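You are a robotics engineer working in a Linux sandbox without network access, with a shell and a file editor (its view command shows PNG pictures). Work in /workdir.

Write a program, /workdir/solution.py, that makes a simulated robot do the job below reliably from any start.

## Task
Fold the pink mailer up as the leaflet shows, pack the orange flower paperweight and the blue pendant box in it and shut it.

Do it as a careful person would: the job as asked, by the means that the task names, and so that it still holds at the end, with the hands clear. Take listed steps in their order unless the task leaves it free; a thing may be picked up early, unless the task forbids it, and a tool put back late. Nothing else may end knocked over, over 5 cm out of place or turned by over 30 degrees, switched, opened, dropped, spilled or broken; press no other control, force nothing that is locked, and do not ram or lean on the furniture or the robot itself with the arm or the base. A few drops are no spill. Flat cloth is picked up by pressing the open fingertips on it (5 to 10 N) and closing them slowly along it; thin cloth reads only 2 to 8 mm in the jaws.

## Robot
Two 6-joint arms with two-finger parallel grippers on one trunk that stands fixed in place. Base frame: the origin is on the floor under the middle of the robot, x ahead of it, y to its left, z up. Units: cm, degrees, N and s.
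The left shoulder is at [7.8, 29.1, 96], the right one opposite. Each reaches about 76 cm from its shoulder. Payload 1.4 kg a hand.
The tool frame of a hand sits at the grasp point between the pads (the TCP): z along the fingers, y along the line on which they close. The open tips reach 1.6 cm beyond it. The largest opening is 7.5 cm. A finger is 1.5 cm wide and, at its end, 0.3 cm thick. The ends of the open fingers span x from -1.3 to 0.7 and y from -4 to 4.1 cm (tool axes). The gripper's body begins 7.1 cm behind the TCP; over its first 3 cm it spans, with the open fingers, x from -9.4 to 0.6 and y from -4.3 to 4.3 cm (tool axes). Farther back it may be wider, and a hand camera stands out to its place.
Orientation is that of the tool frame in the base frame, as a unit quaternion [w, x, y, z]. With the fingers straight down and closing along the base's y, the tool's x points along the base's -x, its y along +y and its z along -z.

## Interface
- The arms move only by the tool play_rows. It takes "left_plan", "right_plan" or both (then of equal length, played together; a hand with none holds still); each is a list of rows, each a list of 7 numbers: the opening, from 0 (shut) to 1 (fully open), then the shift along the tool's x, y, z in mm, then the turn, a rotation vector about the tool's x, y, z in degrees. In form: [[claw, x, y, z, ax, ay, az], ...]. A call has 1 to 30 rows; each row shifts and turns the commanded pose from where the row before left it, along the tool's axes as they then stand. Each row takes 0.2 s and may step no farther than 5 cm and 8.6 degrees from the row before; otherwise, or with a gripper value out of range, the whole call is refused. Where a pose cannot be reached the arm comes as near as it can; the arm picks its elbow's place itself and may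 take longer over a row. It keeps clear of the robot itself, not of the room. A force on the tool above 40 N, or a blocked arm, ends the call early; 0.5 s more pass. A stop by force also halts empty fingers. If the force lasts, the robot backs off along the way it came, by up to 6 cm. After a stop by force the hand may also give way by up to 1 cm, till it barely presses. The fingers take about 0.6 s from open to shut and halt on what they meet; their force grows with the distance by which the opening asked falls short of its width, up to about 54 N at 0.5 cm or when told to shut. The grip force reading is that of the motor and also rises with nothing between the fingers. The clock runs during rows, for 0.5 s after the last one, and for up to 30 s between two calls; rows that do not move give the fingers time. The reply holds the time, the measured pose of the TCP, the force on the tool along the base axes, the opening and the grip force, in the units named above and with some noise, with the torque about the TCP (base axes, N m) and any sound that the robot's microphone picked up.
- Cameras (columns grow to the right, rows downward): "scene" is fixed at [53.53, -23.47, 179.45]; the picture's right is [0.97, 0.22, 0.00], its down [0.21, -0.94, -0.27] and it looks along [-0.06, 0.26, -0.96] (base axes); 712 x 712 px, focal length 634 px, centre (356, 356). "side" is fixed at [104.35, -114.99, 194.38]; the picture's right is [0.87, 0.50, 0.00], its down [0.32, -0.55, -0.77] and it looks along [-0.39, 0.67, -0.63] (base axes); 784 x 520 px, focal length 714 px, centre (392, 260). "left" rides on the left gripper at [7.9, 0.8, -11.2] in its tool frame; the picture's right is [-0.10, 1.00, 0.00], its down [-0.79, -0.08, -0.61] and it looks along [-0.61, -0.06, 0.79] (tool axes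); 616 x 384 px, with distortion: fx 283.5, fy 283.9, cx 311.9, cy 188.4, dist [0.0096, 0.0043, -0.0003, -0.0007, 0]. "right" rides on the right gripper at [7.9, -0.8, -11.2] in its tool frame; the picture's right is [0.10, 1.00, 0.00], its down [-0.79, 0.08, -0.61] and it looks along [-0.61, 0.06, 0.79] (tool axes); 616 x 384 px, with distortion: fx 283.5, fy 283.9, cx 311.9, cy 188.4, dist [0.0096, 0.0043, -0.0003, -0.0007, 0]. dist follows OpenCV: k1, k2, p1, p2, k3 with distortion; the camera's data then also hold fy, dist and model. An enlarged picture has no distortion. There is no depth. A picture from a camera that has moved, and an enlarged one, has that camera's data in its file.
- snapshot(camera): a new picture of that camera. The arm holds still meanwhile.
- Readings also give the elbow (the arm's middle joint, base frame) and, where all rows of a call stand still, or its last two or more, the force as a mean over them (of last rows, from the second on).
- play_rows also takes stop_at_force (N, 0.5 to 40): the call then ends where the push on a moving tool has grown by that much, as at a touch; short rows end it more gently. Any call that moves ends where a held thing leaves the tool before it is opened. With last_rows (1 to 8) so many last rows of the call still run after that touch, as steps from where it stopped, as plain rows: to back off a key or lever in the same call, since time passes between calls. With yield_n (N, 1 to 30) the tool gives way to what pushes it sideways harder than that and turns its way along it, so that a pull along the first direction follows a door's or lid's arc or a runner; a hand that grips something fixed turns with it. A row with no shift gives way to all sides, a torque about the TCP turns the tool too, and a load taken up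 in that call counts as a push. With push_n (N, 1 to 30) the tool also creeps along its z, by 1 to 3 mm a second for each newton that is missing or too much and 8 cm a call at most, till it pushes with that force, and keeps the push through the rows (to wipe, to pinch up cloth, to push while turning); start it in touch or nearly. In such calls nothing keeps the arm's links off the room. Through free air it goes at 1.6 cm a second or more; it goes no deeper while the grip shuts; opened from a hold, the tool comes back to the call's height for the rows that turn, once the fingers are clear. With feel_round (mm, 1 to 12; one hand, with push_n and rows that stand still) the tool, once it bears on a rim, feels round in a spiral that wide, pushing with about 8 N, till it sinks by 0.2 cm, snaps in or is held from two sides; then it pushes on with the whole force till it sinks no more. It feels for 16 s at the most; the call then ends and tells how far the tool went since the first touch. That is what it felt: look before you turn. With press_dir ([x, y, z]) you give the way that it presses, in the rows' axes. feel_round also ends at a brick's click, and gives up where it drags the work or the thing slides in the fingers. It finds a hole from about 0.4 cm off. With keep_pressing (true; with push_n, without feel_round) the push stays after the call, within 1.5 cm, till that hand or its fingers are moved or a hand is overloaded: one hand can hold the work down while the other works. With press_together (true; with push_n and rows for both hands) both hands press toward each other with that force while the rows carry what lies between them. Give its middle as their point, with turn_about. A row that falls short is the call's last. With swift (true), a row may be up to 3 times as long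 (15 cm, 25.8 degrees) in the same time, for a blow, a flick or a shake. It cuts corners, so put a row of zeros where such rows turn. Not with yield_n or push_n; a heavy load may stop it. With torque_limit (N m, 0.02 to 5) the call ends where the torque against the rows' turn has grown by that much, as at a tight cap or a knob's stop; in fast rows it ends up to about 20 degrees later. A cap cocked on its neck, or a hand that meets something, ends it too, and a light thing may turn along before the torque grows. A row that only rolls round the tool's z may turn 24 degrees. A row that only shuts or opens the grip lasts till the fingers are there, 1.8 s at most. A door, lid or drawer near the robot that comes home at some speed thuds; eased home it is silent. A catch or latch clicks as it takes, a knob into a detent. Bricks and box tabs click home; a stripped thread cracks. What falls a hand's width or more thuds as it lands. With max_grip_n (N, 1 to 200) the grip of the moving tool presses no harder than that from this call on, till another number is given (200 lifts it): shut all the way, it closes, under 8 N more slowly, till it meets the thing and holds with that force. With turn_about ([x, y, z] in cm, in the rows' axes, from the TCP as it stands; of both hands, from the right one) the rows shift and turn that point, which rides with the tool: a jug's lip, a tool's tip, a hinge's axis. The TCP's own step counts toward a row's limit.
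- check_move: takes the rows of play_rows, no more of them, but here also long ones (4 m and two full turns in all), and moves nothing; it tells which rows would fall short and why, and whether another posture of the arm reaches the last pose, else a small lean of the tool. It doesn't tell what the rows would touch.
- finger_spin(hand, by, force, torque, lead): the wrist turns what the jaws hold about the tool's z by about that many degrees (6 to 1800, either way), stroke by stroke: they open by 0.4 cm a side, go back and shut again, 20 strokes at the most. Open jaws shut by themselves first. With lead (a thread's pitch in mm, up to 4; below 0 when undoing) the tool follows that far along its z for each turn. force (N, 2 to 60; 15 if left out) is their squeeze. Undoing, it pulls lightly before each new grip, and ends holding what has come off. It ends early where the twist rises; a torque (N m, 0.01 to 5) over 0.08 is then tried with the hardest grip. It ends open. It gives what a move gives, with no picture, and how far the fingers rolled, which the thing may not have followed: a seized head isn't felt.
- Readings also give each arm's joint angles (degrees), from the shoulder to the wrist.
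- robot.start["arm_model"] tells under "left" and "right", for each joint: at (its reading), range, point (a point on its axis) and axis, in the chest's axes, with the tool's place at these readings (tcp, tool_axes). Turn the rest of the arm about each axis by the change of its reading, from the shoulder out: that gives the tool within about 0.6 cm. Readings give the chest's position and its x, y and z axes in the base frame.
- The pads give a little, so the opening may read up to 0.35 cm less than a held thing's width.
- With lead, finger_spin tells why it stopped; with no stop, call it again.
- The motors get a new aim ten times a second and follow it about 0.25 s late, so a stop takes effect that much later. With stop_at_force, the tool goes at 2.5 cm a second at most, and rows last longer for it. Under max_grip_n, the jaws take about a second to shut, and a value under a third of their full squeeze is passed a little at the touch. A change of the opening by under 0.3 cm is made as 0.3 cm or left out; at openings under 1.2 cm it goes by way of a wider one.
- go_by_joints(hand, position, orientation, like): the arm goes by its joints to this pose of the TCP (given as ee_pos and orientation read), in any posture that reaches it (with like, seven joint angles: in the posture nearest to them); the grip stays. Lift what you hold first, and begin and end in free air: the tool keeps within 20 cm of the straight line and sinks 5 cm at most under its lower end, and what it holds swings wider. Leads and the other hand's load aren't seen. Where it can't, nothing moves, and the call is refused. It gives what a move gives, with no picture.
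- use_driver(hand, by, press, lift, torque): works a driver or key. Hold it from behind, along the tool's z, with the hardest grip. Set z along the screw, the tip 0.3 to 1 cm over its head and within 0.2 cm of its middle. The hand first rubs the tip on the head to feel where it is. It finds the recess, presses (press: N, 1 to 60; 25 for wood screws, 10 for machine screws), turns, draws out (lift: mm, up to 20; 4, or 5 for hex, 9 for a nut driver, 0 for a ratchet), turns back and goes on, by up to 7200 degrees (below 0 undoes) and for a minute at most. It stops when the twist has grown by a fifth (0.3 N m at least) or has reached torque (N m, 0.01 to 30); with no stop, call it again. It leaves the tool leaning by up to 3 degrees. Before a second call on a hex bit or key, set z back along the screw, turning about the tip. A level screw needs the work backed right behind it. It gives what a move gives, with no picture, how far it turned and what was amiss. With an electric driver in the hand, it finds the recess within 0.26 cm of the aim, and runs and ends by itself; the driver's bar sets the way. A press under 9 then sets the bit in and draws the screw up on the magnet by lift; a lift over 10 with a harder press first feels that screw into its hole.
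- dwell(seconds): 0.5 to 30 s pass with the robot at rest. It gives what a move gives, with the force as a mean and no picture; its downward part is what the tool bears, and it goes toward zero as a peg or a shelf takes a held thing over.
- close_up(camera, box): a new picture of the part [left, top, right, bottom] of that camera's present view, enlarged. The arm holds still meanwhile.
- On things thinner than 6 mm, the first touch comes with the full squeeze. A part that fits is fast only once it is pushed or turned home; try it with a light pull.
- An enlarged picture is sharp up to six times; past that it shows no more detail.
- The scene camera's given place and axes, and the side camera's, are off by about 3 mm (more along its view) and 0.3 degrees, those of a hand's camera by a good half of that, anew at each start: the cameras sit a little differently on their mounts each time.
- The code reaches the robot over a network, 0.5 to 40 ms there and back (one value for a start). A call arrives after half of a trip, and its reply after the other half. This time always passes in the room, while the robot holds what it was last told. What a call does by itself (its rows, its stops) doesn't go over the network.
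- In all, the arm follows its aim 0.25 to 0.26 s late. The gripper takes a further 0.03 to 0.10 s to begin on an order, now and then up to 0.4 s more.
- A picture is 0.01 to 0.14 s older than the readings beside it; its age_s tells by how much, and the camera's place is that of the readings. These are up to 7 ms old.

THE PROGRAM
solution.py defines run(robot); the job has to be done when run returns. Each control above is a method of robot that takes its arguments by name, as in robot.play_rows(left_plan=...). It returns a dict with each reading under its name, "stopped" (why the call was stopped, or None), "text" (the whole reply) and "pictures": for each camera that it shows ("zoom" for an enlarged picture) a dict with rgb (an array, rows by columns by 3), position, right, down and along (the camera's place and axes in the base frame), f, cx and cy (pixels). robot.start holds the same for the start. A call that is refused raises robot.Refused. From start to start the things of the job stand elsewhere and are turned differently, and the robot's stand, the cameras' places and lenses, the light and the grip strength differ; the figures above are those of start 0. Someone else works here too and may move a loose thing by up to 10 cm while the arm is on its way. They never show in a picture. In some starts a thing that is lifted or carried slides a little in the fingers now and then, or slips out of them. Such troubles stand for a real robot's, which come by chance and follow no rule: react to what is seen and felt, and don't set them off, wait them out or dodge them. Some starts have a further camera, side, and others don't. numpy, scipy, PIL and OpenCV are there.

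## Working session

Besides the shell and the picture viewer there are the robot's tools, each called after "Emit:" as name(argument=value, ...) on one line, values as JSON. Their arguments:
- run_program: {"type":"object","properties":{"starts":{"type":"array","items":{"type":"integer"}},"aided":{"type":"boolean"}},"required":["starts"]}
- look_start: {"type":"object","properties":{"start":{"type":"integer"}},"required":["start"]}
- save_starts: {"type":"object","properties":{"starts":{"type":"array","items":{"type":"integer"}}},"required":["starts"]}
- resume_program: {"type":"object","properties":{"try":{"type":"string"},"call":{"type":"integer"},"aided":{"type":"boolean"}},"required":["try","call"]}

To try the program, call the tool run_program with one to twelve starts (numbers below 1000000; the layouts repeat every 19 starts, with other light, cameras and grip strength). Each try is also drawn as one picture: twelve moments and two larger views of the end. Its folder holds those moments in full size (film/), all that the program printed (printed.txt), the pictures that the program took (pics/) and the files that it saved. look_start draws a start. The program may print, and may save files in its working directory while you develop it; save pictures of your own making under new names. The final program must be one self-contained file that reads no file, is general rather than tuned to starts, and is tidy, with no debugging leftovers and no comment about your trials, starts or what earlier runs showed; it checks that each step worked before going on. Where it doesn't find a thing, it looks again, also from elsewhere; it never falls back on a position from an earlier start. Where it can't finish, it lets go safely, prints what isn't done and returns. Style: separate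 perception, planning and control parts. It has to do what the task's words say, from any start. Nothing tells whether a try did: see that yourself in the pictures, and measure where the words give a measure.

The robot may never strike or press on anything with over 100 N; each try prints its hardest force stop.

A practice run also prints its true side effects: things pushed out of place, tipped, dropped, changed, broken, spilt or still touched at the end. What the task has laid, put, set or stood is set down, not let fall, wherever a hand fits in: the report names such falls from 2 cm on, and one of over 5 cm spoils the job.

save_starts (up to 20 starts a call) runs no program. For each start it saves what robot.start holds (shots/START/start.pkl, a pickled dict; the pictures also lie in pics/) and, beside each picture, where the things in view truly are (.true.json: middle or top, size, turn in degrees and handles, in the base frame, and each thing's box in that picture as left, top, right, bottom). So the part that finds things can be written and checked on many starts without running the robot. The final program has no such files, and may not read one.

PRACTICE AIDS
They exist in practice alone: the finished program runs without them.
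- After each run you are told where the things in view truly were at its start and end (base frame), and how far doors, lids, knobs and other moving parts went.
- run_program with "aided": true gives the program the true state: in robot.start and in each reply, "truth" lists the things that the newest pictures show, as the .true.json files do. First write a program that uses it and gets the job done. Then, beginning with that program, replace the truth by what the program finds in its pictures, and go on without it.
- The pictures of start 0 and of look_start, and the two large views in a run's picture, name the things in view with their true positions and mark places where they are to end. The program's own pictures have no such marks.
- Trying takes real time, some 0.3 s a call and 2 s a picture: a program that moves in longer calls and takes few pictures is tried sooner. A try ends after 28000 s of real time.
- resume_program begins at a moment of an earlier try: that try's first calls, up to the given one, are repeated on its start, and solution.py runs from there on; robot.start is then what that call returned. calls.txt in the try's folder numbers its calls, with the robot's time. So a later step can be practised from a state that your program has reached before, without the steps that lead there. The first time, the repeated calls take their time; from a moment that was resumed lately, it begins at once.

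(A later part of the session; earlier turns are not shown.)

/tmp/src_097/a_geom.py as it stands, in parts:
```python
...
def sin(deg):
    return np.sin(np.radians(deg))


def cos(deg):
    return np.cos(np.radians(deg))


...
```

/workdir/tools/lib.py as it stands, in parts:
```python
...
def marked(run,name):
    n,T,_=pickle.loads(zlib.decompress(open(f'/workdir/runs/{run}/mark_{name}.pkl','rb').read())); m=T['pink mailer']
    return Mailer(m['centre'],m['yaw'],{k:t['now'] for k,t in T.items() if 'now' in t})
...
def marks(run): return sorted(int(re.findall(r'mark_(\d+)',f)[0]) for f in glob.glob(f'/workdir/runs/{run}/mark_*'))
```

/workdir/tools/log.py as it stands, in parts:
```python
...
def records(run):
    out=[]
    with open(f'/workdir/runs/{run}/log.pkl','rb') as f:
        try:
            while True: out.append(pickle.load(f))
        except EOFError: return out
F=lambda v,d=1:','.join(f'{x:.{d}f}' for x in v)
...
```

```bash
cd /workdir && sed -n '/def crease_top/,/def squeeze_flap/p' src/f_skills.py; cat tools/log.py; python3 tools/log.py 097_start65 509 592 | cut -c1-200
```

```text
    def crease_top(self, scene, plan):
        hand, poses = plan.hand, plan.creasing
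        inward = -scene.mailer.way(outward(hand), 0)
        self.travel(scene, hand, poses[0])
        self.trim(hand, 0.3, 1)
        self.move(hand, poses[1:3], step=1)
        self.steer(hand, poses[3:-1], 5)
        presses = [poses[-2].but(load=side * inward - down * Z) for down, side in ((6, 3), (12, 6), (18, 9), (24, 10), (28, 8))]
        self.work(hand, [pose for press in presses for pose in (press, press)] + [poses[-1].but(load=3 * inward - 26 * Z)], share=0.7)
        self.wait(10)
        last = poses[-1]
        self.work(hand, [last, last.but(2 * Z), last.but(3 * Z - 4 * last.R[:, 2])])

    def roll_in(self, scene, plan):
        """Rolls a creased side flap in and rocks the jaws on it; tells whether its tab clicked home."""
        hand, arm = plan.hand, self.arms[plan.hand]
        self.travel(scene, hand, plan.rolling[0])
        self.trim(hand)
        self.steer(hand, plan.rolling[1:], 6, step=0.6)
        self.heard = ""
        level, tilted = plan.rocking
        for grip in (12, 15, 19):
            self.work(hand, [tilted.but(gap=arm.gap + 0.6)] * 2, swing=3, max_grip_n=200)
            self.work(hand, [tilted] * 3, max_grip_n=grip)
            for _ in range(2):  # one stroke lifts the tab over the base, the other sinks it into its slot
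                self.work(hand, [level.but((arm.tip - level.tip) * Z + 0.2 * Z, load=level.load + np.r_[3 * Z, 0, 0, 0])] * 2, swing=2)
                self.work(hand, [tilted.but(load=tilted.load - np.r_[1.5 * Z, 0, 0, 0])] * 2, swing=2)
                if "click" in self.heard:
                    break
            if "click" in self.heard:
                break
        self.work(hand, [level.but(load=NO_LOAD)], swing=2)
        self.let_go(hand)
        return "click" in self.heard

    def fold_side(self, scene, plan):
        self.take_hold(scene, plan)
        standing = scene.mailer.folded({BACK: PROPPED + 2})
        if plan.creasing:
            self.crease_top(scene.having(standing), plan)
            standing = standing.folded(dict(zip(side_flap(plan.hand), CREASED)))
        if self.roll_in(scene.having(standing), plan):
            self.locked.add(plan.hand)
        self.let_go(self.helper)

    def shift(self, scene, plan):
        hand, poses = plan.hand, plan.poses
        self.approach(scene, hand, poses[0])
        self.enter(hand, poses[1:2], 1.5)
        self.pinch(hand, 20)
        self.move(hand, [pose.but(gap=0) for pose in poses[2:]], step=1.5, swing=4)
        self.let_go(hand, way=(poses[0].tip - poses[1].tip) @ poses[1].R)

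    def pull_out(self, scene, plan):
        hand, (above, *sliding) = plan.hand, plan.poses
        pull = np.r_[TABLE_FRICTION * 2 * DRAG_PRESS * unit(sliding[-1].tip - sliding[0].tip), 0, 0, 0]
        self.take_hold(scene, plan)
        self.travel(scene, hand, above)
        self.move(hand, [sliding[0].but(load=NO_LOAD), sliding[0]] + [pose.but(load=pose.load + pull) for pose in sliding + sliding[-1:]], step=0.5)
        self.let_go(hand)
        self.let_go(self.helper)

    def drag(self, scene, plan, press=DRAG_PRESS):
        routes = {"left": plan.poses, "right": plan.hold_poses}
        self.travel(scene, "left", routes["left"][0])
        self.approach(scene, "right", routes["right"][0])

        def pressed(poses):
            sliding = [b.but(load=press * (TABLE_FRICTION * unit(b.tip - a.tip) - Z)) for a, b in zip(poses[1:], poses[2:])]
            return [poses[1], poses[1].but(load=-press * Z), *sliding, sliding[-1], poses[-1], poses[-1].but(3 * Z)]

        self.move_both({hand: pressed(poses) for hand, poses in routes.items()}, step=0.8)

    def take_item(self, scene, plan, spot):
        """Grips an item, after looking on the way down whether it is still in its place; gives the hand's pose."""
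        hand, item, arm = plan.hand, plan.item, self.arms[plan.hand]
        above, take = plan.poses[:2]
        self.travel(scene, hand, above)
        for lower in (take.but(2.8 * Z), None):
            seen = spot(self.eyes.view(hand), item.name) or spot(self.eyes.view("scene"), item.name)
            off = np.inf if seen is None else np.linalg.norm(seen.foot - item.foot)
            if self.failures < (5 if seen else 2) and (seen or lower) and (off > 1.5 or item.name == BOX and abs(wrap(seen.yaw - item.yaw, 180)) > 12):
                raise Moved(f"the {item.name} isn't where it was")
            if off < 1.5:
                take = plan.poses[1].but(take.R[:, 1] * ((seen.foot - item.foot) @ take.R[:, 1]))
            self.move(hand, [take.but(2.8 * Z) if lower else take] * 2, step=1.5 if lower else 0.8)
            self.trim(hand, 0.15 if lower else 0.2, 1 + bool(lower))
        if arm.tip[2] < take.tip[2] + 0.7:
            self.set_jaws(hand, 0, 14)
        if arm.aim.gap or not plan.is_held(arm.gap):
            self.move(hand, [take] * 3 + [above], step=1.5, max_grip_n=200)
            raise Stuck(f"the jaws missed the {item.name}")
        return take

    def carry(self, scene, plan, spot):
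        """Takes an item and sets it down: in its new place, or back in the old one if the way there is barred."""
        hand, arm = plan.hand, self.arms[plan.hand]
        above, _, over, put = plan.poses
        take = self.take_item(scene, plan, spot)
        holds = lambda: plan.is_held(arm.gap)
        for high, low in ((over, put), (above, take)):
            with suppress(Stuck):
                self.move(hand, [arm.aim.but(max(above.tip[2] - arm.aim.tip[2], 0) * Z, gap=0)], step=1.5)
                if holds():
                    self.travel(plan.others, hand, high.but(gap=0), plan.cargo)
                    self.trim(hand, 0.2, 1)
                if holds():
                    return self.set_down(hand, low)
        raise Stuck(f"the {plan.item.name} " + ("can't be set down" if holds() else "slipped out"))

    def set_down(self, hand, pose):
        arm = self.arms[hand]
        self.move(hand, [pose.but(gap=0), pose.but(gap=0, load=-2 * Z)], step=0.8)
        free = pose.but(gap=min(arm.gap + 1.1, FULL_GAP))
        self.move(hand, [free] * 3, max_grip_n=200)
        self.move(hand, [free.but((TABLE + CARRYING + 0.5 - pose.tip[2]) * Z)], step=1.2)
"""log.py RUN a b [hand]: the calls a..b of a run"""
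import sys,pickle,numpy as np
def records(run):
    out=[]
    with open(f'/workdir/runs/{run}/log.pkl','rb') as f:
        try:
            while True: out.append(pickle.load(f))
        except EOFError: return out
F=lambda v,d=1:','.join(f'{x:.{d}f}' for x in v)
def show(run,a,b,hands=None):
    S=lambda k:''.join(w[0].upper() for w in k.split())
    for r in records(run):
        if not a<=r['n']<=b: continue
        p=r['place']; c,s=np.cos(np.radians(p[2])),np.sin(np.radians(p[2])); A=np.array([[c,-s,0],[s,c,0],[0,0,1]]); o=np.r_[p[:2],74]
        line=f"{r['n']} {'>'.join(r['chain'][-2:])}"
        if 'travel' not in r['chain']:
            for h,x in r['arms'].items():
                if (h+'_plan' in r['kw'] and not hands) or (hands and h[0] in hands):
                    line+=f" |{h[0].upper()} {F((x['tip']-o)@A)} lag {F((x['aim']-x['tip'])@A)} ld {F(x['load'][:3]@A,0)} f {F(-x['force']@A,0)} g {x['gap']:.2f}/{x['grip']:.0f}"
        if r['true']: line+=' || '+F(np.r_[(np.r_[r['true'][0][:2],74]-o)@A,0][:2])+f",{r['true'][0][2]-p[2]:.0f} t{r['true'][2] or 0:.0f} "+' '.join(f'{S(k)}={v:.0f}' for k,v in r['true'][1].items() if abs(v-last.get(k,0))>1.5 and not last.update({k:v}))
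        print(line,*[t[:90] for t in r['text'] if not t.startswith('head pan')])
last={}
if __name__=='__main__': show(sys.argv[1],int(sys.argv[2]),int(sys.argv[3]),*sys.argv[4:])
510 approach>travel
512 take_hold>enter |L -8.5,5.2,3.7 lag -0.0,0.4,-0.0 ld 0,0,0 f 0,0,-3 g 3.01/0
513 enter>trim |L -8.5,5.0,3.3 lag 0.1,0.6,0.4 ld 0,0,0 f 2,7,-0 g 3.01/0
514 pinch>set_jaws |L -8.5,5.1,3.0 lag 0.0,0.6,0.7 ld 0,0,0 f 2,5,-2 g 0.23/31
515 fold_side>take_hold |L -8.8,1.4,1.6 lag 0.3,1.4,1.2 ld 0,0,-13 f 0,-1,-14 g 0.23/31
516 crease_top>travel
517 crease_top>trim |R 20.9,-0.3,3.1 lag 0.4,-0.7,-0.4 ld 0,0,0 f 1,8,-3 g 0.00/40
518 fold_side>crease_top |R 20.0,-0.8,0.6 lag -1.4,-0.2,0.1 ld 0,0,0 f -5,0,-4 g 0.00/40
519 steer>work |L -9.2,1.4,1.6 lag 0.7,1.4,1.2 ld 0,0,-13 f -0,1,-12 g 0.24/31 |R 18.5,-1.2,2.3 lag -2.0,0.2,1.3 ld 0,0,0 f -5,-7,2 g 0.00/39
520 steer>work |L -9.1,1.4,1.7 lag 0.6,1.4,1.2 ld 3,-0,-13 f 4,-0,-10 g 0.23/31 |R 16.1,-1.6,3.3 lag 0.4,0.6,0.3 ld -3,0,1 f -3,-1,2 g 0.00/40
521 steer>work |L -9.0,1.4,1.6 lag 0.6,1.4,1.2 ld 2,-1,-13 f 3,-1,-12 g 0.23/32 |R 14.7,-1.4,5.3 lag 0.1,0.4,0.6 ld -2,1,1 f -0,-7,4 g 0.00/40
522 steer>work |L -9.0,1.3,1.6 lag 0.5,1.4,1.2 ld 2,-1,-13 f 3,-2,-12 g 0.24/32 |R 14.4,-1.0,6.0 lag 0.3,-0.0,-0.1 ld -2,1,2 f -0,-6,4 g 0.00/40
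523 steer>work |L -9.1,1.4,1.6 lag 0.6,1.4,1.2 ld 1,-1,-13 f 2,3,-14 g 0.24/31 |R 12.0,-0.5,8.5 lag -0.0,-0.5,-0.8 ld -1,1,2 f -2,-2,-1 g 0.00/40
524 steer>work |L -9.2,1.4,1.6 lag 0.7,1.4,1.2 ld 1,-0,-13 f 2,2,-12 g 0.24/31 |R 12.0,-0.7,8.5 lag 0.0,-0.3,-0.8 ld -1,0,1 f -2,-1,-1 g 0.00/40
525 steer>work |L -9.1,1.4,1.6 lag 0.6,1.4,1.2 ld 1,-0,-13 f 2,3,-12 g 0.23/31 |R 9.2,-1.2,8.2 lag -0.2,0.2,0.3 ld -1,0,0 f -1,-2,-2 g 0.00/40
526 steer>work |L -9.1,1.4,1.6 lag 0.6,1.4,1.2 ld 2,-0,-13 f 3,4,-13 g 0.23/31 |R 9.0,-1.0,8.6 lag 0.0,0.0,-0.1 ld -2,0,1 f -1,-3,-1 g 0.00/40
527 steer>work |L -9.1,1.4,1.6 lag 0.6,1.4,1.2 ld 2,-0,-13 f 2,1,-13 g 0.23/31 |R 7.0,-1.2,8.0 lag -0.1,0.2,-0.2 ld -2,0,0 f -5,7,-5 g 0.00/40
528 steer>work |L -9.1,1.4,1.6 lag 0.7,1.3,1.2 ld 2,-1,-13 f 2,2,-13 g 0.23/32 |R 7.0,-1.2,8.0 lag -0.0,0.2,-0.2 ld -2,1,0 f -5,6,-6 g 0.00/39
529 steer>work |L -9.1,1.4,1.6 lag 0.6,1.3,1.2 ld 2,-1,-13 f 3,2,-13 g 0.23/31 |R 6.7,-1.1,7.8 lag 0.1,0.1,-0.6 ld -2,1,-0 f -5,7,-7 g 0.00/40
530 steer>work |L -9.1,1.4,1.6 lag 0.6,1.4,1.2 ld 2,-1,-13 f 2,-1,-12 g 0.23/32 |R 6.6,-1.2,7.8 lag 0.1,0.2,-0.6 ld -2,1,-1 f -6,5,-6 g 0.00/40
531 steer>work |L -9.1,1.4,1.6 lag 0.6,1.4,1.2 ld 2,-1,-13 f 5,-1,-14 g 0.24/31 |R 6.6,-1.0,7.7 lag 0.5,0.0,-1.1 ld -2,1,-2 f -2,6,-8 g 0.00/40
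532 steer>work |L -9.1,1.4,1.6 lag 0.6,1.4,1.2 ld 1,-2,-13 f 3,-1,-13 g 0.24/31 |R 6.7,-1.0,7.6 lag 0.4,0.0,-1.0 ld -1,2,-3 f -1,5,-9 g 0.00/40
533 steer>work |L -9.1,1.3,1.6 lag 0.6,1.4,1.2 ld 1,-2,-13 f 1,-1,-14 g 0.24/31 |R 6.8,-0.9,7.3 lag 0.3,-0.1,-0.7 ld -1,2,-4 f -1,4,-9 g 0.00/40
534 steer>work |L -9.1,1.3,1.6 lag 0.6,1.4,1.2 ld 0,-2,-13 f 1,0,-12 g 0.24/31 |R 6.8,-0.9,7.2 lag 0.3,-0.1,-0.6 ld -0,2,-5 f 0,1,-9 g 0.00/39
535 crease_top>work |L -9.1,1.5,1.6 lag 0.6,1.3,1.2 ld 2,0,-13 f -1,-0,-11 g 0.23/30 |R 6.3,-1.2,5.2 lag 0.5,0.2,0.7 ld -3,-0,-26 f -2,5,-25 g 0.00/39
536 crease_top>wait
537 crease_top>work |L -9.2,1.4,1.6 lag 0.7,1.4,1.2 ld 0,0,-13 f 1,1,-11 g 0.23/31 |R 10.5,-1.5,9.0 lag 0.2,0.1,0.6 ld 0,0,0 f 3,-6,5 g 0.00/40
538 roll_in>travel
539 roll_in>trim |R 11.1,-0.4,7.4 lag 0.3,0.4,0.3 ld 0,0,0 f -1,5,-1 g 7.45/0
540 roll_in>trim |R 11.4,-0.2,7.4 lag -0.0,0.2,0.3 ld 0,0,0 f 1,-0,1 g 7.45/0
541 steer>work |L -9.2,1.4,1.6 lag 0.7,1.4,1.2 ld 0,0,-13 f -1,1,-11 g 0.23/31 |R 8.9,-0.3,4.8 lag 0.0,0.3,0.1 ld 0,0,0 f -4,6,-3 g 7.45/0
542 steer>work |L -9.2,1.4,1.6 lag 0.7,1.4,1.2 ld 0,-0,-13 f -1,-2,-13 g 0.23/31 |R 8.9,-0.0,4.9 lag 0.1,0.0,-0.1 ld -0,0,-0 f -4,4,-3 g 7.45/0
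543 steer>work |L -9.1,1.4,1.6 lag 0.6,1.4,1.2 ld 2,-0,-13 f 2,1,-13 g 0.23/30 |R 6.8,0.2,6.1 lag 0.5,-0.2,-0.1 ld -2,0,0 f -2,0,6 g 7.46/1
544 steer>work |L -9.2,1.4,1.6 lag 0.7,1.3,1.2 ld 1,0,-13 f 1,3,-13 g 0.23/31 |R 6.7,0.1,6.1 lag 0.5,-0.1,-0.1 ld -1,-0,1 f -1,-1,4 g 7.46/1
545 steer>work |L -9.1,1.5,1.6 lag 0.6,1.3,1.2 ld 1,1,-13 f 3,3,-11 g 0.23/31 |R 5.6,-0.3,6.4 lag 0.4,0.3,-0.3 ld -1,-1,1 f -6,7,-2 g 7.46/1
546 steer>work |L -9.1,1.4,1.6 lag 0.7,1.3,1.2 ld 1,0,-13 f 1,2,-12 g 0.23/31 |R 5.5,-0.3,6.4 lag 0.5,0.3,-0.3 ld -1,-0,1 f -6,7,-2 g 7.46/1
547 steer>work |L -9.9,1.6,1.6 lag 1.4,1.2,1.3 ld 0,-0,-13 f 1,0,-13 g 0.24/30 |R 6.3,-0.3,5.1 lag 0.4,0.3,-0.1 ld -0,0,-1 f -4,7,-2 g 5.26/0
548 steer>work |L -9.9,1.5,1.6 lag 1.4,1.2,1.3 ld -0,-0,-13 f 0,-1,-13 g 0.24/31 |R 6.5,-0.3,4.9 lag 0.2,0.3,0.0 ld 0,0,-1 f -4,5,-2 g 5.26/1
549 steer>work |L -9.9,1.5,1.5 lag 1.4,1.3,1.3 ld -0,-1,-13 f 1,-1,-12 g 0.24/31 |R 5.9,-0.0,4.8 lag 1.0,0.0,-1.1 ld 0,1,-1 f -6,8,-6 g 4.60/2
550 steer>work |L -9.9,1.5,1.5 lag 1.4,1.3,1.3 ld -0,-1,-13 f 1,-2,-12 g 0.24/31 |R 6.0,0.0,4.8 lag 0.9,-0.0,-1.1 ld 0,1,-3 f -3,6,-7 g 4.59/2
551 steer>work |L -10.1,1.2,1.3 lag 1.6,1.6,1.5 ld -1,-2,-13 f 1,-4,-11 g 0.25/33 |R 6.1,0.8,5.1 lag 1.1,-0.8,-2.1 ld 1,2,-4 f -7,9,-10 g 3.70/6
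552 steer>work |L -10.0,1.8,1.8 lag 1.5,1.0,1.0 ld -0,-2,-13 f -0,-0,-1 g 0.25/32 |R 5.9,0.8,5.1 lag 1.3,-0.8,-2.1 ld 0,2,-5 f -0,0,-2 g 3.70/5 stopped in row 1 (right hand): the held thing left the t
553 steer>work |L -10.1,1.3,1.3 lag 1.6,1.5,1.5 ld -0,-2,-13 f 4,-3,-13 g 0.26/33 |R 6.1,0.8,5.0 lag 1.1,-0.8,-2.0 ld 0,2,-5 f -1,4,-13 g 3.70/6
554 steer>work |L -10.0,1.3,1.3 lag 1.5,1.4,1.5 ld -0,-2,-13 f 5,-3,-11 g 0.26/32 |R 5.9,0.9,5.0 lag 1.7,-0.9,-2.5 ld 0,2,-6 f -8,11,-12 g 3.02/18
555 steer>work |L -10.0,1.4,1.3 lag 1.5,1.4,1.5 ld -0,-2,-13 f 4,-2,-13 g 0.26/33 |R 5.9,0.9,5.0 lag 1.6,-0.9,-2.5 ld 0,2,-6 f -7,10,-13 g 3.02/18
556 steer>work |L -10.0,1.3,1.3 lag 1.5,1.4,1.5 ld -1,-2,-13 f 3,-2,-11 g 0.26/33 |R 6.0,0.9,4.9 lag 2.0,-0.9,-2.7 ld 1,2,-6 f -8,11,-13 g 2.81/47
557 steer>work |L -10.0,1.3,1.3 lag 1.5,1.4,1.5 ld -1,-2,-13 f 2,-1,-12 g 0.26/32 |R 6.0,0.9,4.9 lag 1.9,-0.9,-2.6 ld 1,2,-6 f -6,10,-13 g 2.77/35
558 steer>work |L -10.0,1.3,1.3 lag 1.5,1.4,1.5 ld -1,-2,-13 f 2,-2,-11 g 0.26/32 |R 6.0,0.9,4.9 lag 1.9,-0.9,-2.6 ld 1,2,-6 f -6,10,-14 g 2.73/33
559 steer>work |L -10.0,1.4,1.4 lag 1.5,1.4,1.5 ld -1,-2,-13 f 2,-0,-14 g 0.26/33 |R 6.2,0.9,4.9 lag 1.7,-0.9,-2.6 ld 1,2,-6 f -3,6,-13 g 2.48/34
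560 roll_in>work |L -9.5,1.5,1.5 lag 1.0,1.3,1.4 ld 1,0,-13 f 5,2,-9 g 0.21/60 |R 6.8,-0.0,2.6 lag 1.2,0.0,-0.2 ld -1,-0,0 f -10,8,-0 g 3.07/0
561 roll_in>work |L -9.4,1.5,1.4 lag 1.0,1.3,1.4 ld 1,0,-13 f 5,-0,-9 g 0.26/15 |R 7.3,-0.0,2.7 lag 0.7,0.0,-0.3 ld -1,-0,0 f -7,6,-1 g 1.62/8
562 roll_in>work |L -9.4,1.5,1.4 lag 1.0,1.3,1.4 ld 1,0,-13 f 4,2,-9 g 0.26/15 |R 7.3,0.1,2.8 lag 1.1,-0.1,0.1 ld -1,-0,3 f 8,-7,5 g 1.00/11
563 roll_in>work |L -9.3,1.5,1.4 lag 0.8,1.2,1.4 ld 1,0,-13 f 4,1,-10 g 0.28/16 |R 7.7,0.4,2.9 lag 0.3,-0.4,-0.5 ld -1,-0,-2 f -12,8,-3 g 1.20/17
564 roll_in>work |L -9.1,1.5,1.5 lag 0.6,1.3,1.4 ld 1,0,-13 f 4,0,-10 g 0.26/15 |R 7.6,-0.0,2.8 lag 0.8,0.0,0.4 ld -1,-0,3 f 8,-8,5 g 0.93/12
565 roll_in>work |L -9.1,1.5,1.5 lag 0.6,1.3,1.4 ld 1,0,-13 f 4,-0,-10 g 0.28/15 |R 7.9,0.3,2.9 lag 0.1,-0.3,-0.5 ld -1,-0,-2 f -12,8,-4 g 1.23/14
566 roll_in>work |L -9.0,1.5,1.4 lag 0.5,1.3,1.4 ld 1,0,-13 f 3,1,-9 g 0.21/59 |R 7.7,0.2,2.7 lag 0.3,-0.2,-0.3 ld -1,-0,0 f -6,4,-1 g 1.86/2
567 roll_in>work |L -9.0,1.5,1.4 lag 0.5,1.3,1.4 ld 1,0,-13 f 5,1,-9 g 0.26/18 |R 8.0,0.2,2.8 lag 0.0,-0.2,-0.4 ld -1,-0,0 f -5,2,0 g 1.36/12
568 roll_in>work |L -9.0,1.5,1.4 lag 0.5,1.3,1.4 ld 1,0,-13 f 2,1,-9 g 0.26/18 |R 7.8,0.1,2.9 lag 0.6,-0.1,0.1 ld -1,-0,3 f 8,-8,4 g 0.90/16
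569 roll_in>work |L -9.0,1.5,1.4 lag 0.5,1.3,1.4 ld 1,0,-13 f 3,-0,-8 g 0.28/16 |R 8.0,0.3,3.2 lag 0.0,-0.3,-0.8 ld -1,-0,-2 f -13,9,-4 g 1.21/20
570 roll_in>work |L -8.9,1.5,1.4 lag 0.4,1.3,1.4 ld 1,0,-13 f 4,0,-10 g 0.26/16 |R 7.9,-0.1,2.9 lag 0.5,0.1,0.5 ld -1,-0,3 f 8,-7,5 g 0.90/16
571 roll_in>work |L -9.0,1.5,1.4 lag 0.5,1.3,1.4 ld 1,0,-13 f 3,-1,-8 g 0.28/16 |R 8.1,0.3,3.1 lag -0.1,-0.3,-0.7 ld -1,-0,-2 f -13,8,-4 g 1.25/18
572 roll_in>work |L -8.9,1.5,1.4 lag 0.4,1.3,1.4 ld 1,0,-13 f 3,-1,-9 g 0.21/59 |R 7.9,0.1,2.8 lag 0.1,-0.1,-0.4 ld -1,-0,0 f -3,0,-1 g 1.88/2
573 roll_in>work |L -8.9,1.5,1.4 lag 0.4,1.3,1.4 ld 1,0,-13 f 3,-2,-9 g 0.25/20 |R 8.1,0.1,2.9 lag -0.1,-0.1,-0.5 ld -1,-0,0 f -6,3,-1 g 1.39/16
574 roll_in>work |L -8.8,1.5,1.4 lag 0.3,1.3,1.4 ld 1,0,-13 f 2,-1,-10 g 0.25/20 |R 8.0,-0.0,3.0 lag 0.4,0.0,0.1 ld -1,-0,3 f 8,-8,4 g 0.89/18
575 roll_in>work |L -8.9,1.4,1.4 lag 0.4,1.3,1.4 ld 1,0,-13 f 4,-1,-9 g 0.25/21 |R 8.1,0.2,3.1 lag -0.1,-0.2,-0.7 ld -1,-0,-2 f -14,9,-5 g 1.25/20
576 roll_in>work |L -8.8,1.4,1.4 lag 0.3,1.3,1.4 ld 1,0,-13 f 2,-0,-10 g 0.25/20 |R 8.0,-0.2,3.0 lag 0.4,0.2,0.3 ld -1,-0,3 f 8,-9,5 g 0.89/17
577 roll_in>work |L -8.8,1.4,1.4 lag 0.3,1.3,1.4 ld 1,0,-13 f 2,-1,-8 g 0.26/20 |R 8.2,0.2,3.2 lag -0.2,-0.2,-0.8 ld -1,-0,-2 f -13,9,-5 g 1.23/23
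578 roll_in>work |L -8.9,1.3,1.3 lag 0.4,1.4,1.5 ld 0,0,-13 f 1,0,-9 g 0.25/21 |R 8.2,0.2,2.9 lag 0.2,-0.2,-0.5 ld 0,0,0 f 7,-6,-1 g 0.90/17
579 roll_in>let_go |R 8.1,0.1,2.7 lag 0.3,-0.1,-0.3 ld 0,0,0 f 5,-6,1 g 3.38/0
580 roll_in>let_go |R 8.6,-2.0,5.9 lag -0.1,-0.3,0.4 ld 0,0,0 f 5,-8,1 g 3.38/0
581 fold_side>let_go |L -8.7,2.2,2.2 lag 0.2,0.6,0.6 ld 0,0,0 f 0,1,4 g 3.41/0
582 fold_side>let_go |L -8.5,-0.8,5.6 lag 0.0,0.1,0.1 ld 0,0,0 f -0,-3,2 g 3.41/0
583 rest>travel
584 rest>send_afresh
585 rest>travel
586 rest>send_afresh
```

```bash
cd /workdir && cat > tools/crease.py <<'EOF'
import sys; sys.path.insert(0,'/workdir/tools')
from log import *
import glob
S=lambda k:''.join(w[0].upper() for w in k.split())
for run in sorted(sum([glob.glob(f'/workdir/runs/{p}*') for p in sys.argv[1:]],[])):
    run=run.split('/')[-1]
    try: R=records(run)
    except Exception: continue
    for i,r in enumerate(R):
        if r['chain'][-2:]==['crease_top','wait']:
            p=r['place']; c,s=np.cos(np.radians(p[2])),np.sin(np.radians(p[2])); A=np.array([[c,-s,0],[s,c,0],[0,0,1]]); o=np.r_[p[:2],74]
            j=i
            while 'crease_top' in R[j-1]['chain']: j-=1
            h='right' if 'right_plan' in R[j]['kw'] or R[j]['kw'].get('hand')=='right' else 'left'; sg=1 if h=='right' else -1; oh='left' if h=='right' else 'right'
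            P=lambda k,h=h:((R[k]['arms'][h]['tip']-o)@A*[sg,1,1])
            k=i+2; roll=[]
            while k<len(R) and 'roll_in' in R[k]['chain']: roll.append(k); k+=1
            click=[R[q]['n'] for q in roll if any('click' in t for t in R[q]['text'])]
            st=[q for q in roll if 'steer' in R[q]['chain']]
            if not st: continue
            lag=(R[st[-1]]['arms'][h]['aim']-R[st[-1]]['arms'][h]['tip'])@A*[sg,1,1]
            t=next((x['true'] for x in R[k:] if x['true']),None); t0=next((x['true'] for x in R[j::-1] if x['true']),None)
            H=h[0].upper(); f={S(a):b for a,b in t[1].items()} if t else {}; f0={S(a):b for a,b in t0[1].items()} if t0 else {}
            err=(np.r_[t0[0][:2],74]-o)@A*[sg,1,1] if t0 else [0,0]
            print(run[:3],run[9:],H,r['n'],'pre',F(P(i-2)),'post',F(P(i-1)),'help',F((P(i-1,oh)-P(j,oh))[:1]),F(P(j,oh)),'| lag',F(lag),'g%.1f'%R[st[-1]]['arms'][h]['gap'],'n',len(roll),'CLICK' if click else 'no',[round(f.get(H+x,-1)) for x in('OW','WT','IW')],'before',[round(f0.get(x,-1)) for x in('FW','BW',H+'FE',H+'BE',H+'IW')],'err',F(err[:2]))
EOF
python3 tools/crease.py 094 097
```

```text
094 47 R 382 pre 7.0,-0.8,7.2 post 6.5,-1.3,4.6 help 0.2 -8.7,2.1,2.4 | lag 0.3,-0.0,-0.4 g2.0 n 29 CLICK [-1, -1, -1] before [-1, -1, -1, -1, -1] err 0.0,0.0
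094 47 L 444 pre 7.1,-0.7,6.6 post 6.7,-0.6,5.6 help 0.3 -8.4,0.8,3.0 | lag 0.2,-0.3,-0.2 g2.1 n 24 CLICK [-1, -1, -1] before [-1, -1, -1, -1, -1] err 0.0,0.0
094 49 R 448 pre 7.2,-0.7,7.0 post 6.6,-1.4,4.6 help 0.2 -8.8,2.1,2.3 | lag 0.4,-0.2,-0.5 g2.1 n 28 CLICK [-1, -1, -1] before [-1, -1, -1, -1, -1] err 0.0,0.0
094 49 L 509 pre 7.0,-0.7,6.7 post 6.6,-0.6,5.7 help 0.3 -8.5,0.6,2.9 | lag 0.2,-0.4,-0.3 g2.1 n 24 CLICK [-1, -1, -1] before [-1, -1, -1, -1, -1] err 0.0,0.0
094 51 R 421 pre 7.0,-0.9,7.0 post 6.4,-1.3,4.7 help 0.2 -8.6,1.9,2.0 | lag 0.3,-0.3,-0.3 g2.1 n 27 CLICK [-1, -1, -1] before [-1, -1, -1, -1, -1] err 0.0,0.0
094 51 L 484 pre 7.1,-0.9,6.6 post 6.7,-0.9,5.3 help 0.2 -8.3,0.7,2.8 | lag 0.3,-0.0,0.1 g2.2 n 26 CLICK [-1, -1, -1] before [-1, -1, -1, -1, -1] err 0.0,0.0
094 52 L 549 pre 7.0,-1.1,6.6 post 6.6,-1.2,5.3 help 0.4 -8.5,0.9,2.6 | lag 0.3,-0.3,-0.2 g2.2 n 32 CLICK [-1, -1, -1] before [-1, -1, -1, -1, -1] err 0.0,0.0
094 53 R 654 pre 7.2,-0.9,7.0 post 6.2,-1.3,4.8 help 0.1 -8.8,2.2,2.3 | lag 0.2,-0.5,-0.5 g2.0 n 41 no [-1, -1, -1] before [-1, -1, -1, -1, -1] err 0.0,0.0
094 53 L 781 pre 6.9,-1.0,6.7 post 6.5,-0.9,5.4 help 0.3 -8.4,0.6,2.8 | lag 0.3,-0.2,-0.1 g2.1 n 26 CLICK [-1, -1, -1] before [-1, -1, -1, -1, -1] err 0.0,0.0
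094 54 R 420 pre 7.1,-0.7,7.1 post 6.4,-1.3,4.6 help 0.1 -8.9,1.9,2.0 | lag 0.2,-0.2,-0.4 g2.0 n 34 CLICK [-1, -1, -1] before [-1, -1, -1, -1, -1] err 0.0,0.0
094 54 L 490 pre 7.2,-1.0,6.7 post 7.3,-1.1,5.4 help 0.3 -8.2,0.8,2.9 | lag 0.2,-0.4,-0.3 g2.0 n 25 CLICK [-1, -1, -1] before [-1, -1, -1, -1, -1] err 0.0,0.0
094 56 R 463 pre 7.4,-1.0,6.8 post 6.6,-1.1,5.1 help 0.1 -8.7,2.4,2.2 | lag 0.4,-0.4,-0.4 g2.1 n 28 CLICK [-1, -1, -1] before [-1, -1, -1, -1, -1] err 0.0,0.0
094 56 L 525 pre 7.1,-0.7,6.7 post 6.4,-0.6,5.6 help 0.3 -8.3,0.9,3.1 | lag 0.4,-0.1,0.1 g2.1 n 24 CLICK [-1, -1, -1] before [-1, -1, -1, -1, -1] err 0.0,0.0
094 62 R 554 pre 7.3,-0.8,7.0 post 6.6,-1.2,4.8 help 0.1 -8.6,2.3,2.7 | lag 0.2,-0.2,-0.5 g2.1 n 30 CLICK [-1, -1, -1] before [-1, -1, -1, -1, -1] err 0.0,0.0
094 62 L 618 pre 7.1,-0.8,6.7 post 6.7,-0.6,5.7 help 0.2 -8.8,0.5,2.5 | lag 0.3,-0.3,-0.3 g2.1 n 24 CLICK [-1, -1, -1] before [-1, -1, -1, -1, -1] err 0.0,0.0
094 64 R 404 pre 7.3,-0.8,7.1 post 6.5,-1.6,4.5 help 0.2 -8.6,2.1,2.2 | lag 0.2,-0.0,-0.5 g2.0 n 28 CLICK [-1, -1, -1] before [-1, -1, -1, -1, -1] err 0.0,0.0
094 64 L 468 pre 7.1,-1.0,6.7 post 6.6,-0.9,5.3 help 0.3 -8.7,0.3,2.2 | lag 0.2,-0.1,-0.2 g2.2 n 31 CLICK [-1, -1, -1] before [-1, -1, -1, -1, -1] err 0.0,0.0
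097 57 R 396 pre 7.2,-1.0,7.0 post 6.2,-1.8,4.8 help 0.1 -8.8,1.9,2.3 | lag 0.3,-0.4,-0.5 g2.0 n 30 CLICK [-1, -1, -1] before [-1, -1, -1, -1, -1] err 0.0,0.0
097 57 L 475 pre 7.1,-0.8,6.7 post 6.6,-1.0,5.4 help 0.1 -8.4,0.5,2.7 | lag 0.2,-0.3,-0.2 g2.0 n 26 CLICK [-1, -1, -1] before [-1, -1, -1, -1, -1] err 0.0,0.0
097 58 R 441 pre 7.0,-1.0,6.8 post 6.2,-1.3,4.9 help 0.1 -8.6,1.3,1.7 | lag 0.3,-0.1,0.1 g2.1 n 28 CLICK [-1, -1, -1] before [-1, -1, -1, -1, -1] err 0.0,0.0
097 58 L 506 pre 7.2,-0.9,6.7 post 6.5,-1.0,5.2 help 0.2 -8.5,0.9,2.9 | lag 0.3,-0.0,-0.1 g2.1 n 25 CLICK [-1, -1, -1] before [-1, -1, -1, -1, -1] err 0.0,0.0
097 59 R 416 pre 7.0,-0.9,7.2 post 6.4,-1.3,4.7 help 0.2 -8.7,2.3,2.3 | lag 0.3,-0.0,-0.4 g2.0 n 28 CLICK [-1, -1, -1] before [-1, -1, -1, -1, -1] err 0.0,0.0
097 59 L 481 pre 7.1,-0.8,6.7 post 6.6,-0.7,5.6 help 0.2 -8.4,0.7,2.8 | lag 0.1,-0.3,-0.3 g2.0 n 25 CLICK [-1, -1, -1] before [-1, -1, -1, -1, -1] err 0.0,0.0
097 61 R 393 pre 7.0,-0.9,7.1 post 6.7,-1.0,4.6 help 0.2 -8.6,2.5,2.7 | lag 0.4,-0.2,-0.3 g2.1 n 28 CLICK [-1, -1, -1] before [-1, -1, -1, -1, -1] err 0.0,0.0
097 61 L 456 pre 7.1,-0.9,6.7 post 6.5,-0.8,5.7 help 0.3 -8.6,0.7,2.9 | lag 0.3,-0.1,0.0 g2.0 n 21 CLICK [-1, -1, -1] before [-1, -1, -1, -1, -1] err 0.0,0.0
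097 63 R 370 pre 7.0,-0.9,7.2 post 6.4,-1.3,4.7 help 0.2 -8.6,2.0,2.3 | lag 0.3,-0.0,-0.3 g1.9 n 20 no [-1, -1, -1] before [-1, -1, -1, -1, -1] err 0.0,0.0
097 63 L 520 pre 7.1,-0.8,6.7 post 6.5,-0.8,5.5 help 0.3 -8.6,0.8,2.9 | lag 0.1,-0.4,-0.3 g2.1 n 29 CLICK [-1, -1, -1] before [-1, -1, -1, -1, -1] err 0.0,0.0
097 65 R 536 pre 6.8,-0.9,7.2 post 6.3,-1.2,5.2 help -0.3 -8.8,1.4,1.6 | lag 1.7,-0.9,-2.6 g2.5 n 43 no [-1, -1, -1] before [-1, -1, -1, -1, -1] err 0.0,0.0
097 67 R 525 pre 6.9,-0.9,6.9 post 6.5,-1.1,5.3 help 0.1 -8.8,0.9,1.5 | lag 0.4,-0.1,-0.2 g2.1 n 32 CLICK [-1, -1, -1] before [-1, -1, -1, -1, -1] err 0.0,0.0
097 67 L 605 pre 6.9,-0.9,6.8 post 6.5,-0.9,5.1 help 0.2 -8.2,0.7,2.9 | lag 0.1,-0.3,-0.1 g2.2 n 22 CLICK [-1, -1, -1] before [-1, -1, -1, -1, -1] err 0.0,0.0
097 69 R 479 pre 7.0,-1.0,6.9 post 6.6,-1.2,5.2 help 0.2 -8.6,2.2,2.3 | lag 0.6,0.1,-0.0 g2.1 n 29 CLICK [-1, -1, -1] before [-1, -1, -1, -1, -1] err 0.0,0.0
097 69 L 546 pre 7.1,-0.7,6.8 post 6.5,-0.5,5.8 help 0.1 -8.4,0.6,2.8 | lag 0.2,-0.3,-0.3 g2.0 n 26 CLICK [-1, -1, -1] before [-1, -1, -1, -1, -1] err 0.0,0.0
097 72 R 459 pre 7.1,-1.0,7.1 post 6.3,-1.3,4.8 help 0.1 -8.6,2.1,2.5 | lag 0.4,-0.2,-0.3 g2.1 n 36 CLICK [-1, -1, -1] before [-1, -1, -1, -1, -1] err 0.0,0.0
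097 72 L 529 pre 7.1,-0.9,6.8 post 6.5,-0.8,5.6 help 0.1 -8.4,0.6,2.9 | lag 0.2,-0.0,-0.2 g2.0 n 26 CLICK [-1, -1, -1] before [-1, -1, -1, -1, -1] err 0.0,0.0
097 74 R 419 pre 7.1,-0.8,7.0 post 6.5,-0.8,5.3 help 0.1 -8.8,1.6,1.7 | lag 0.2,-0.2,0.0 g2.2 n 40 no [-1, -1, -1] before [-1, -1, -1, -1, -1] err 0.0,0.0
097 75 R 462 pre 7.1,-0.9,7.1 post 6.4,-1.2,4.9 help 0.3 -8.7,2.2,2.3 | lag 0.2,-0.3,-0.5 g2.0 n 30 CLICK [-1, -1, -1] before [-1, -1, -1, -1, -1] err 0.0,0.0
097 75 L 526 pre 7.0,-1.0,6.7 post 6.5,-1.0,5.5 help 0.2 -8.7,0.5,2.4 | lag 0.2,-0.2,-0.3 g2.1 n 27 CLICK [-1, -1, -1] before [-1, -1, -1, -1, -1] err 0.0,0.0
```

```bash
cd /workdir && ./py 300 <<'EOF'
from log import *
from lib import marked,marks,glob
S=lambda k:''.join(w[0].upper() for w in k.split())
for run in sorted(glob.glob('/workdir/runs/094*')+glob.glob('/workdir/runs/097*')):
    run=run.split('/')[-1]; R=records(run)
    i=next((i for i,r in enumerate(R) if 'crease_top' in r['chain']),None)
    if i is None: continue
    r=R[i]; n=max(m for m in marks(run) if m<r['n']); m=marked(run,n); f={S(a):b for a,b in m.folds.items()}
    P=lambda k:(R[k]['arms']['left']['tip']-m.origin)@m.axes
    rad=lambda k:(np.hypot(P(k)[1]-5.15,P(k)[2]),np.degrees(np.arctan2(P(k)[2],P(k)[1]-5.15)))
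    print(run,n,[round(f[x]) for x in('FW','BW','LBE','RBE','RFE','LFE')],'pinch',F(P(i-2)),'r %.1f a %.0f'%rad(i-2),'-> r %.1f a %.0f'%rad(i-1),'turn %.0f'%(rad(i-1)[1]-rad(i-2)[1]),'K~%.0f'%(f['BW']+rad(i-1)[1]-rad(i-2)[1]),'grip %.0f %.2f'%(R[i-1]['arms']['left']['grip'],R[i-1]['arms']['left']['gap']),F(m.place,0))
EOF
python3 tools/brief.py 097_start74 | cut -c1-230 | tail -14 | head -7; python3 tools/log.py 097_start74 422 446 r| cut -c1-200
```

```text
094_start47 356 [87, 38, 90, 92, 92, 96] pinch -8.6,5.1,3.9 r 3.9 a 90 -> r 4.1 a 143 turn 52 K~90 grip 30 0.22 41,21,-88
094_start49 422 [88, 35, 90, 88, 95, 92] pinch -8.9,5.7,3.7 r 3.7 a 82 -> r 3.7 a 141 turn 58 K~93 grip 30 0.22 42,23,-82
094_start51 395 [86, 35, 89, 89, 98, 87] pinch -8.6,4.8,3.5 r 3.5 a 95 -> r 4.3 a 152 turn 57 K~92 grip 30 0.24 44,17,-82
094_start52 418 [86, 34, 88, 92, 92, 92] pinch -8.1,5.2,3.5 r 3.5 a 90 -> r 4.3 a 154 turn 64 K~98 grip 29 0.23 42,21,-90
094_start53 632 [91, 41, 90, 89, 89, 93] pinch -8.7,5.0,3.6 r 3.6 a 92 -> r 3.9 a 143 turn 52 K~92 grip 30 0.24 43,18,-58
094_start54 395 [88, 42, 91, 88, 92, 90] pinch -8.9,4.3,3.4 r 3.5 a 105 -> r 4.7 a 154 turn 50 K~92 grip 29 0.25 43,20,-82
094_start56 438 [86, 43, 91, 88, 90, 87] pinch -8.7,5.8,3.5 r 3.6 a 79 -> r 3.1 a 135 turn 56 K~98 grip 31 0.24 40,12,-82
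094_start62 528 [87, 37, 90, 87, 95, 90] pinch -8.4,5.9,3.7 r 3.8 a 79 -> r 3.6 a 133 turn 54 K~91 grip 29 0.24 40,20,-82
094_start64 379 [85, 42, 90, 87, 88, 91] pinch -8.7,5.0,3.7 r 3.7 a 93 -> r 3.9 a 145 turn 52 K~94 grip 27 0.24 43,23,-82
097_start57 372 [86, 34, 92, 91, 89, 92] pinch -8.8,5.6,3.5 r 3.5 a 83 -> r 3.8 a 143 turn 61 K~95 grip 28 0.24 41,26,-67
097_start58 415 [88, 36, 87, 92, 103, 103] pinch -8.6,4.8,3.5 r 3.5 a 95 -> r 4.8 a 159 turn 63 K~99 grip 29 0.22 44,14,-82
097_start59 390 [87, 37, 92, 89, 86, 91] pinch -8.8,5.5,3.5 r 3.6 a 85 -> r 3.7 a 141 turn 56 K~94 grip 30 0.22 40,23,-82
097_start61 368 [87, 38, 91, 89, 95, 92] pinch -8.5,6.3,3.7 r 3.9 a 73 -> r 3.4 a 128 turn 55 K~93 grip 30 0.24 39,21,-89
097_start63 344 [87, 40, 93, 88, 90, 89] pinch -8.5,6.1,3.7 r 3.8 a 76 -> r 3.3 a 133 turn 57 K~97 grip 28 0.24 42,23,-82
097_start65 509 [86, 34, 90, 90, 84, 93] pinch -8.8,5.6,3.0 r 3.1 a 82 -> r 3.7 a 154 turn 72 K~106 grip 31 0.23 42,14,-82
097_start67 499 [87, 38, 94, 88, 98, 95] pinch -8.6,4.0,3.4 r 3.6 a 109 -> r 5.5 a 164 turn 56 K~93 grip 30 0.23 39,11,-98
097_start69 453 [87, 34, 92, 89, 91, 91] pinch -8.6,5.3,3.7 r 3.7 a 88 -> r 4.1 a 146 turn 58 K~92 grip 28 0.24 39,11,-90
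097_start72 433 [87, 38, 88, 87, 91, 90] pinch -8.6,5.2,3.9 r 3.9 a 89 -> r 4.1 a 142 turn 53 K~92 grip 30 0.24 41,17,-82
097_start74 392 [85, 36, 89, 91, 94, 98] pinch -8.7,5.1,3.4 r 3.4 a 91 -> r 4.0 a 154 turn 64 K~100 grip 32 0.23 41,13,-82
097_start75 437 [86, 36, 91, 88, 93, 94] pinch -8.7,6.0,3.7 r 3.8 a 77 -> r 3.4 a 135 turn 58 K~94 grip 31 0.23 43,17,-82
left front ear @253 [l7] => 38.2,11.8,-78 LFE=99 #286
right front ear @286 [r3] => 38.1,11.9,-78 RFE=94 #318
right back ear @318 [r6] => 38.3,11.8,-78 RBE=91 #346
left back ear @346 [l18] => 38.2,11.8,-78 LBE=89 #378
roll in the right side @378 mv [ 41 14 -82] (shift0.1) => 40.9,13.4,-82 #392
[r24] => 39.7,14.1,-83 BW=44 RFE=89 RBE=82 RIW=63 ROW=64 RWT=46 ERR [-0.02, 0.04, 0.06] RFE+18 ROW-13 RIW-8 #470
roll in the right side @470 [r28] <497 ['right short: row 5 (row 5: the arm would meet the other arm; short by 0.4 cm and 2.0 degrees)']> !!an arm fell short => 37.2,14.1,-86 ROW=85 RWT=52 ERR [-0.05, 0.06, 0.26] RFE-27 ROW-32 RWT
422 roll_in>trim |R 11.4,-0.6,7.0 lag -0.1,0.6,0.7 ld 0,0,0 f -0,1,3 g 7.49/0
423 roll_in>trim |R 11.3,-0.1,7.5 lag 0.1,0.1,0.2 ld 0,0,0 f 1,1,4 g 7.49/0
424 steer>work |R 9.2,-0.3,4.5 lag -0.3,0.3,0.3 ld 0,0,0 f -3,5,-2 g 7.49/0
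425 steer>work |R 9.1,-0.1,4.7 lag -0.1,0.1,0.2 ld -0,0,-0 f -3,4,-2 g 7.49/0
426 steer>work |R 6.8,-0.1,5.9 lag 0.5,0.1,0.1 ld -2,0,1 f -2,1,5 g 7.49/0
427 steer>work |R 6.8,-0.1,5.9 lag 0.5,0.1,0.1 ld -1,0,1 f -2,1,7 g 7.49/0
428 steer>work |R 5.9,-0.1,6.3 lag 0.2,0.1,-0.2 ld -2,-0,1 f -7,6,-1 g 7.49/0
429 steer>work |R 6.3,-0.2,5.2 lag 0.4,0.2,-0.3 ld -1,-0,-0 f -6,6,-2 g 5.30/0
430 steer>work |R 6.4,-0.2,5.0 lag 0.4,0.2,-0.1 ld -1,0,-1 f -5,6,-3 g 5.30/0
431 steer>work |R 6.4,0.2,4.1 lag 0.4,-0.2,-0.4 ld -1,0,-1 f -6,5,-3 g 4.52/0
432 steer>work |R 6.5,0.2,4.0 lag 0.4,-0.2,-0.3 ld -1,0,-1 f -4,6,-3 g 4.52/0
433 steer>work |R 6.7,0.2,3.5 lag 0.5,-0.2,-0.5 ld -0,0,-1 f -5,7,-3 g 3.51/1
434 steer>work |R 6.8,0.3,3.4 lag 0.4,-0.3,-0.4 ld -0,0,-2 f -5,6,-4 g 3.51/0
435 steer>work |R 7.1,0.3,3.0 lag 0.5,-0.3,-0.4 ld 0,0,-2 f -6,6,-4 g 2.85/1
436 steer>work |R 7.2,0.4,2.9 lag 0.4,-0.4,-0.4 ld 0,0,-2 f -2,4,-3 g 2.85/1
437 steer>work |R 7.6,0.3,2.4 lag 0.3,-0.3,-0.1 ld 1,-0,-2 f -5,5,-3 g 1.91/1
438 steer>work |R 7.7,0.2,2.3 lag 0.3,-0.2,0.0 ld 1,-0,-2 f -3,3,-3 g 2.22/1
439 steer>work |R 7.7,0.2,2.2 lag 0.2,-0.2,0.0 ld 1,-1,-2 f -3,4,-3 g 2.22/1
440 roll_in>work |R 7.4,-0.0,2.3 lag 0.6,0.0,0.1 ld -1,-0,0 f -9,7,-0 g 2.85/2
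441 roll_in>work |R 8.0,-0.0,2.4 lag -0.0,0.0,0.0 ld -1,-0,0 f -8,5,-2 g 1.52/9
442 roll_in>work |R 7.9,0.1,2.5 lag 0.5,-0.1,0.1 ld -1,-0,3 f 6,-7,4 g 0.94/12
443 roll_in>work |R 7.9,0.2,2.7 lag 0.1,-0.2,-0.3 ld -1,-0,-2 f -10,5,-4 g 1.25/14
444 roll_in>work |R 7.9,0.2,2.6 lag 0.5,-0.2,0.3 ld -1,-0,3 f 7,-7,6 g 0.97/12
445 roll_in>work |R 7.9,0.1,2.7 lag 0.1,-0.1,-0.3 ld -1,-0,-2 f -11,7,-3 g 1.25/15
446 roll_in>work |R 7.8,-0.3,2.2 lag 0.2,0.3,0.2 ld -1,-0,0 f -5,4,1 g 1.83/0
```

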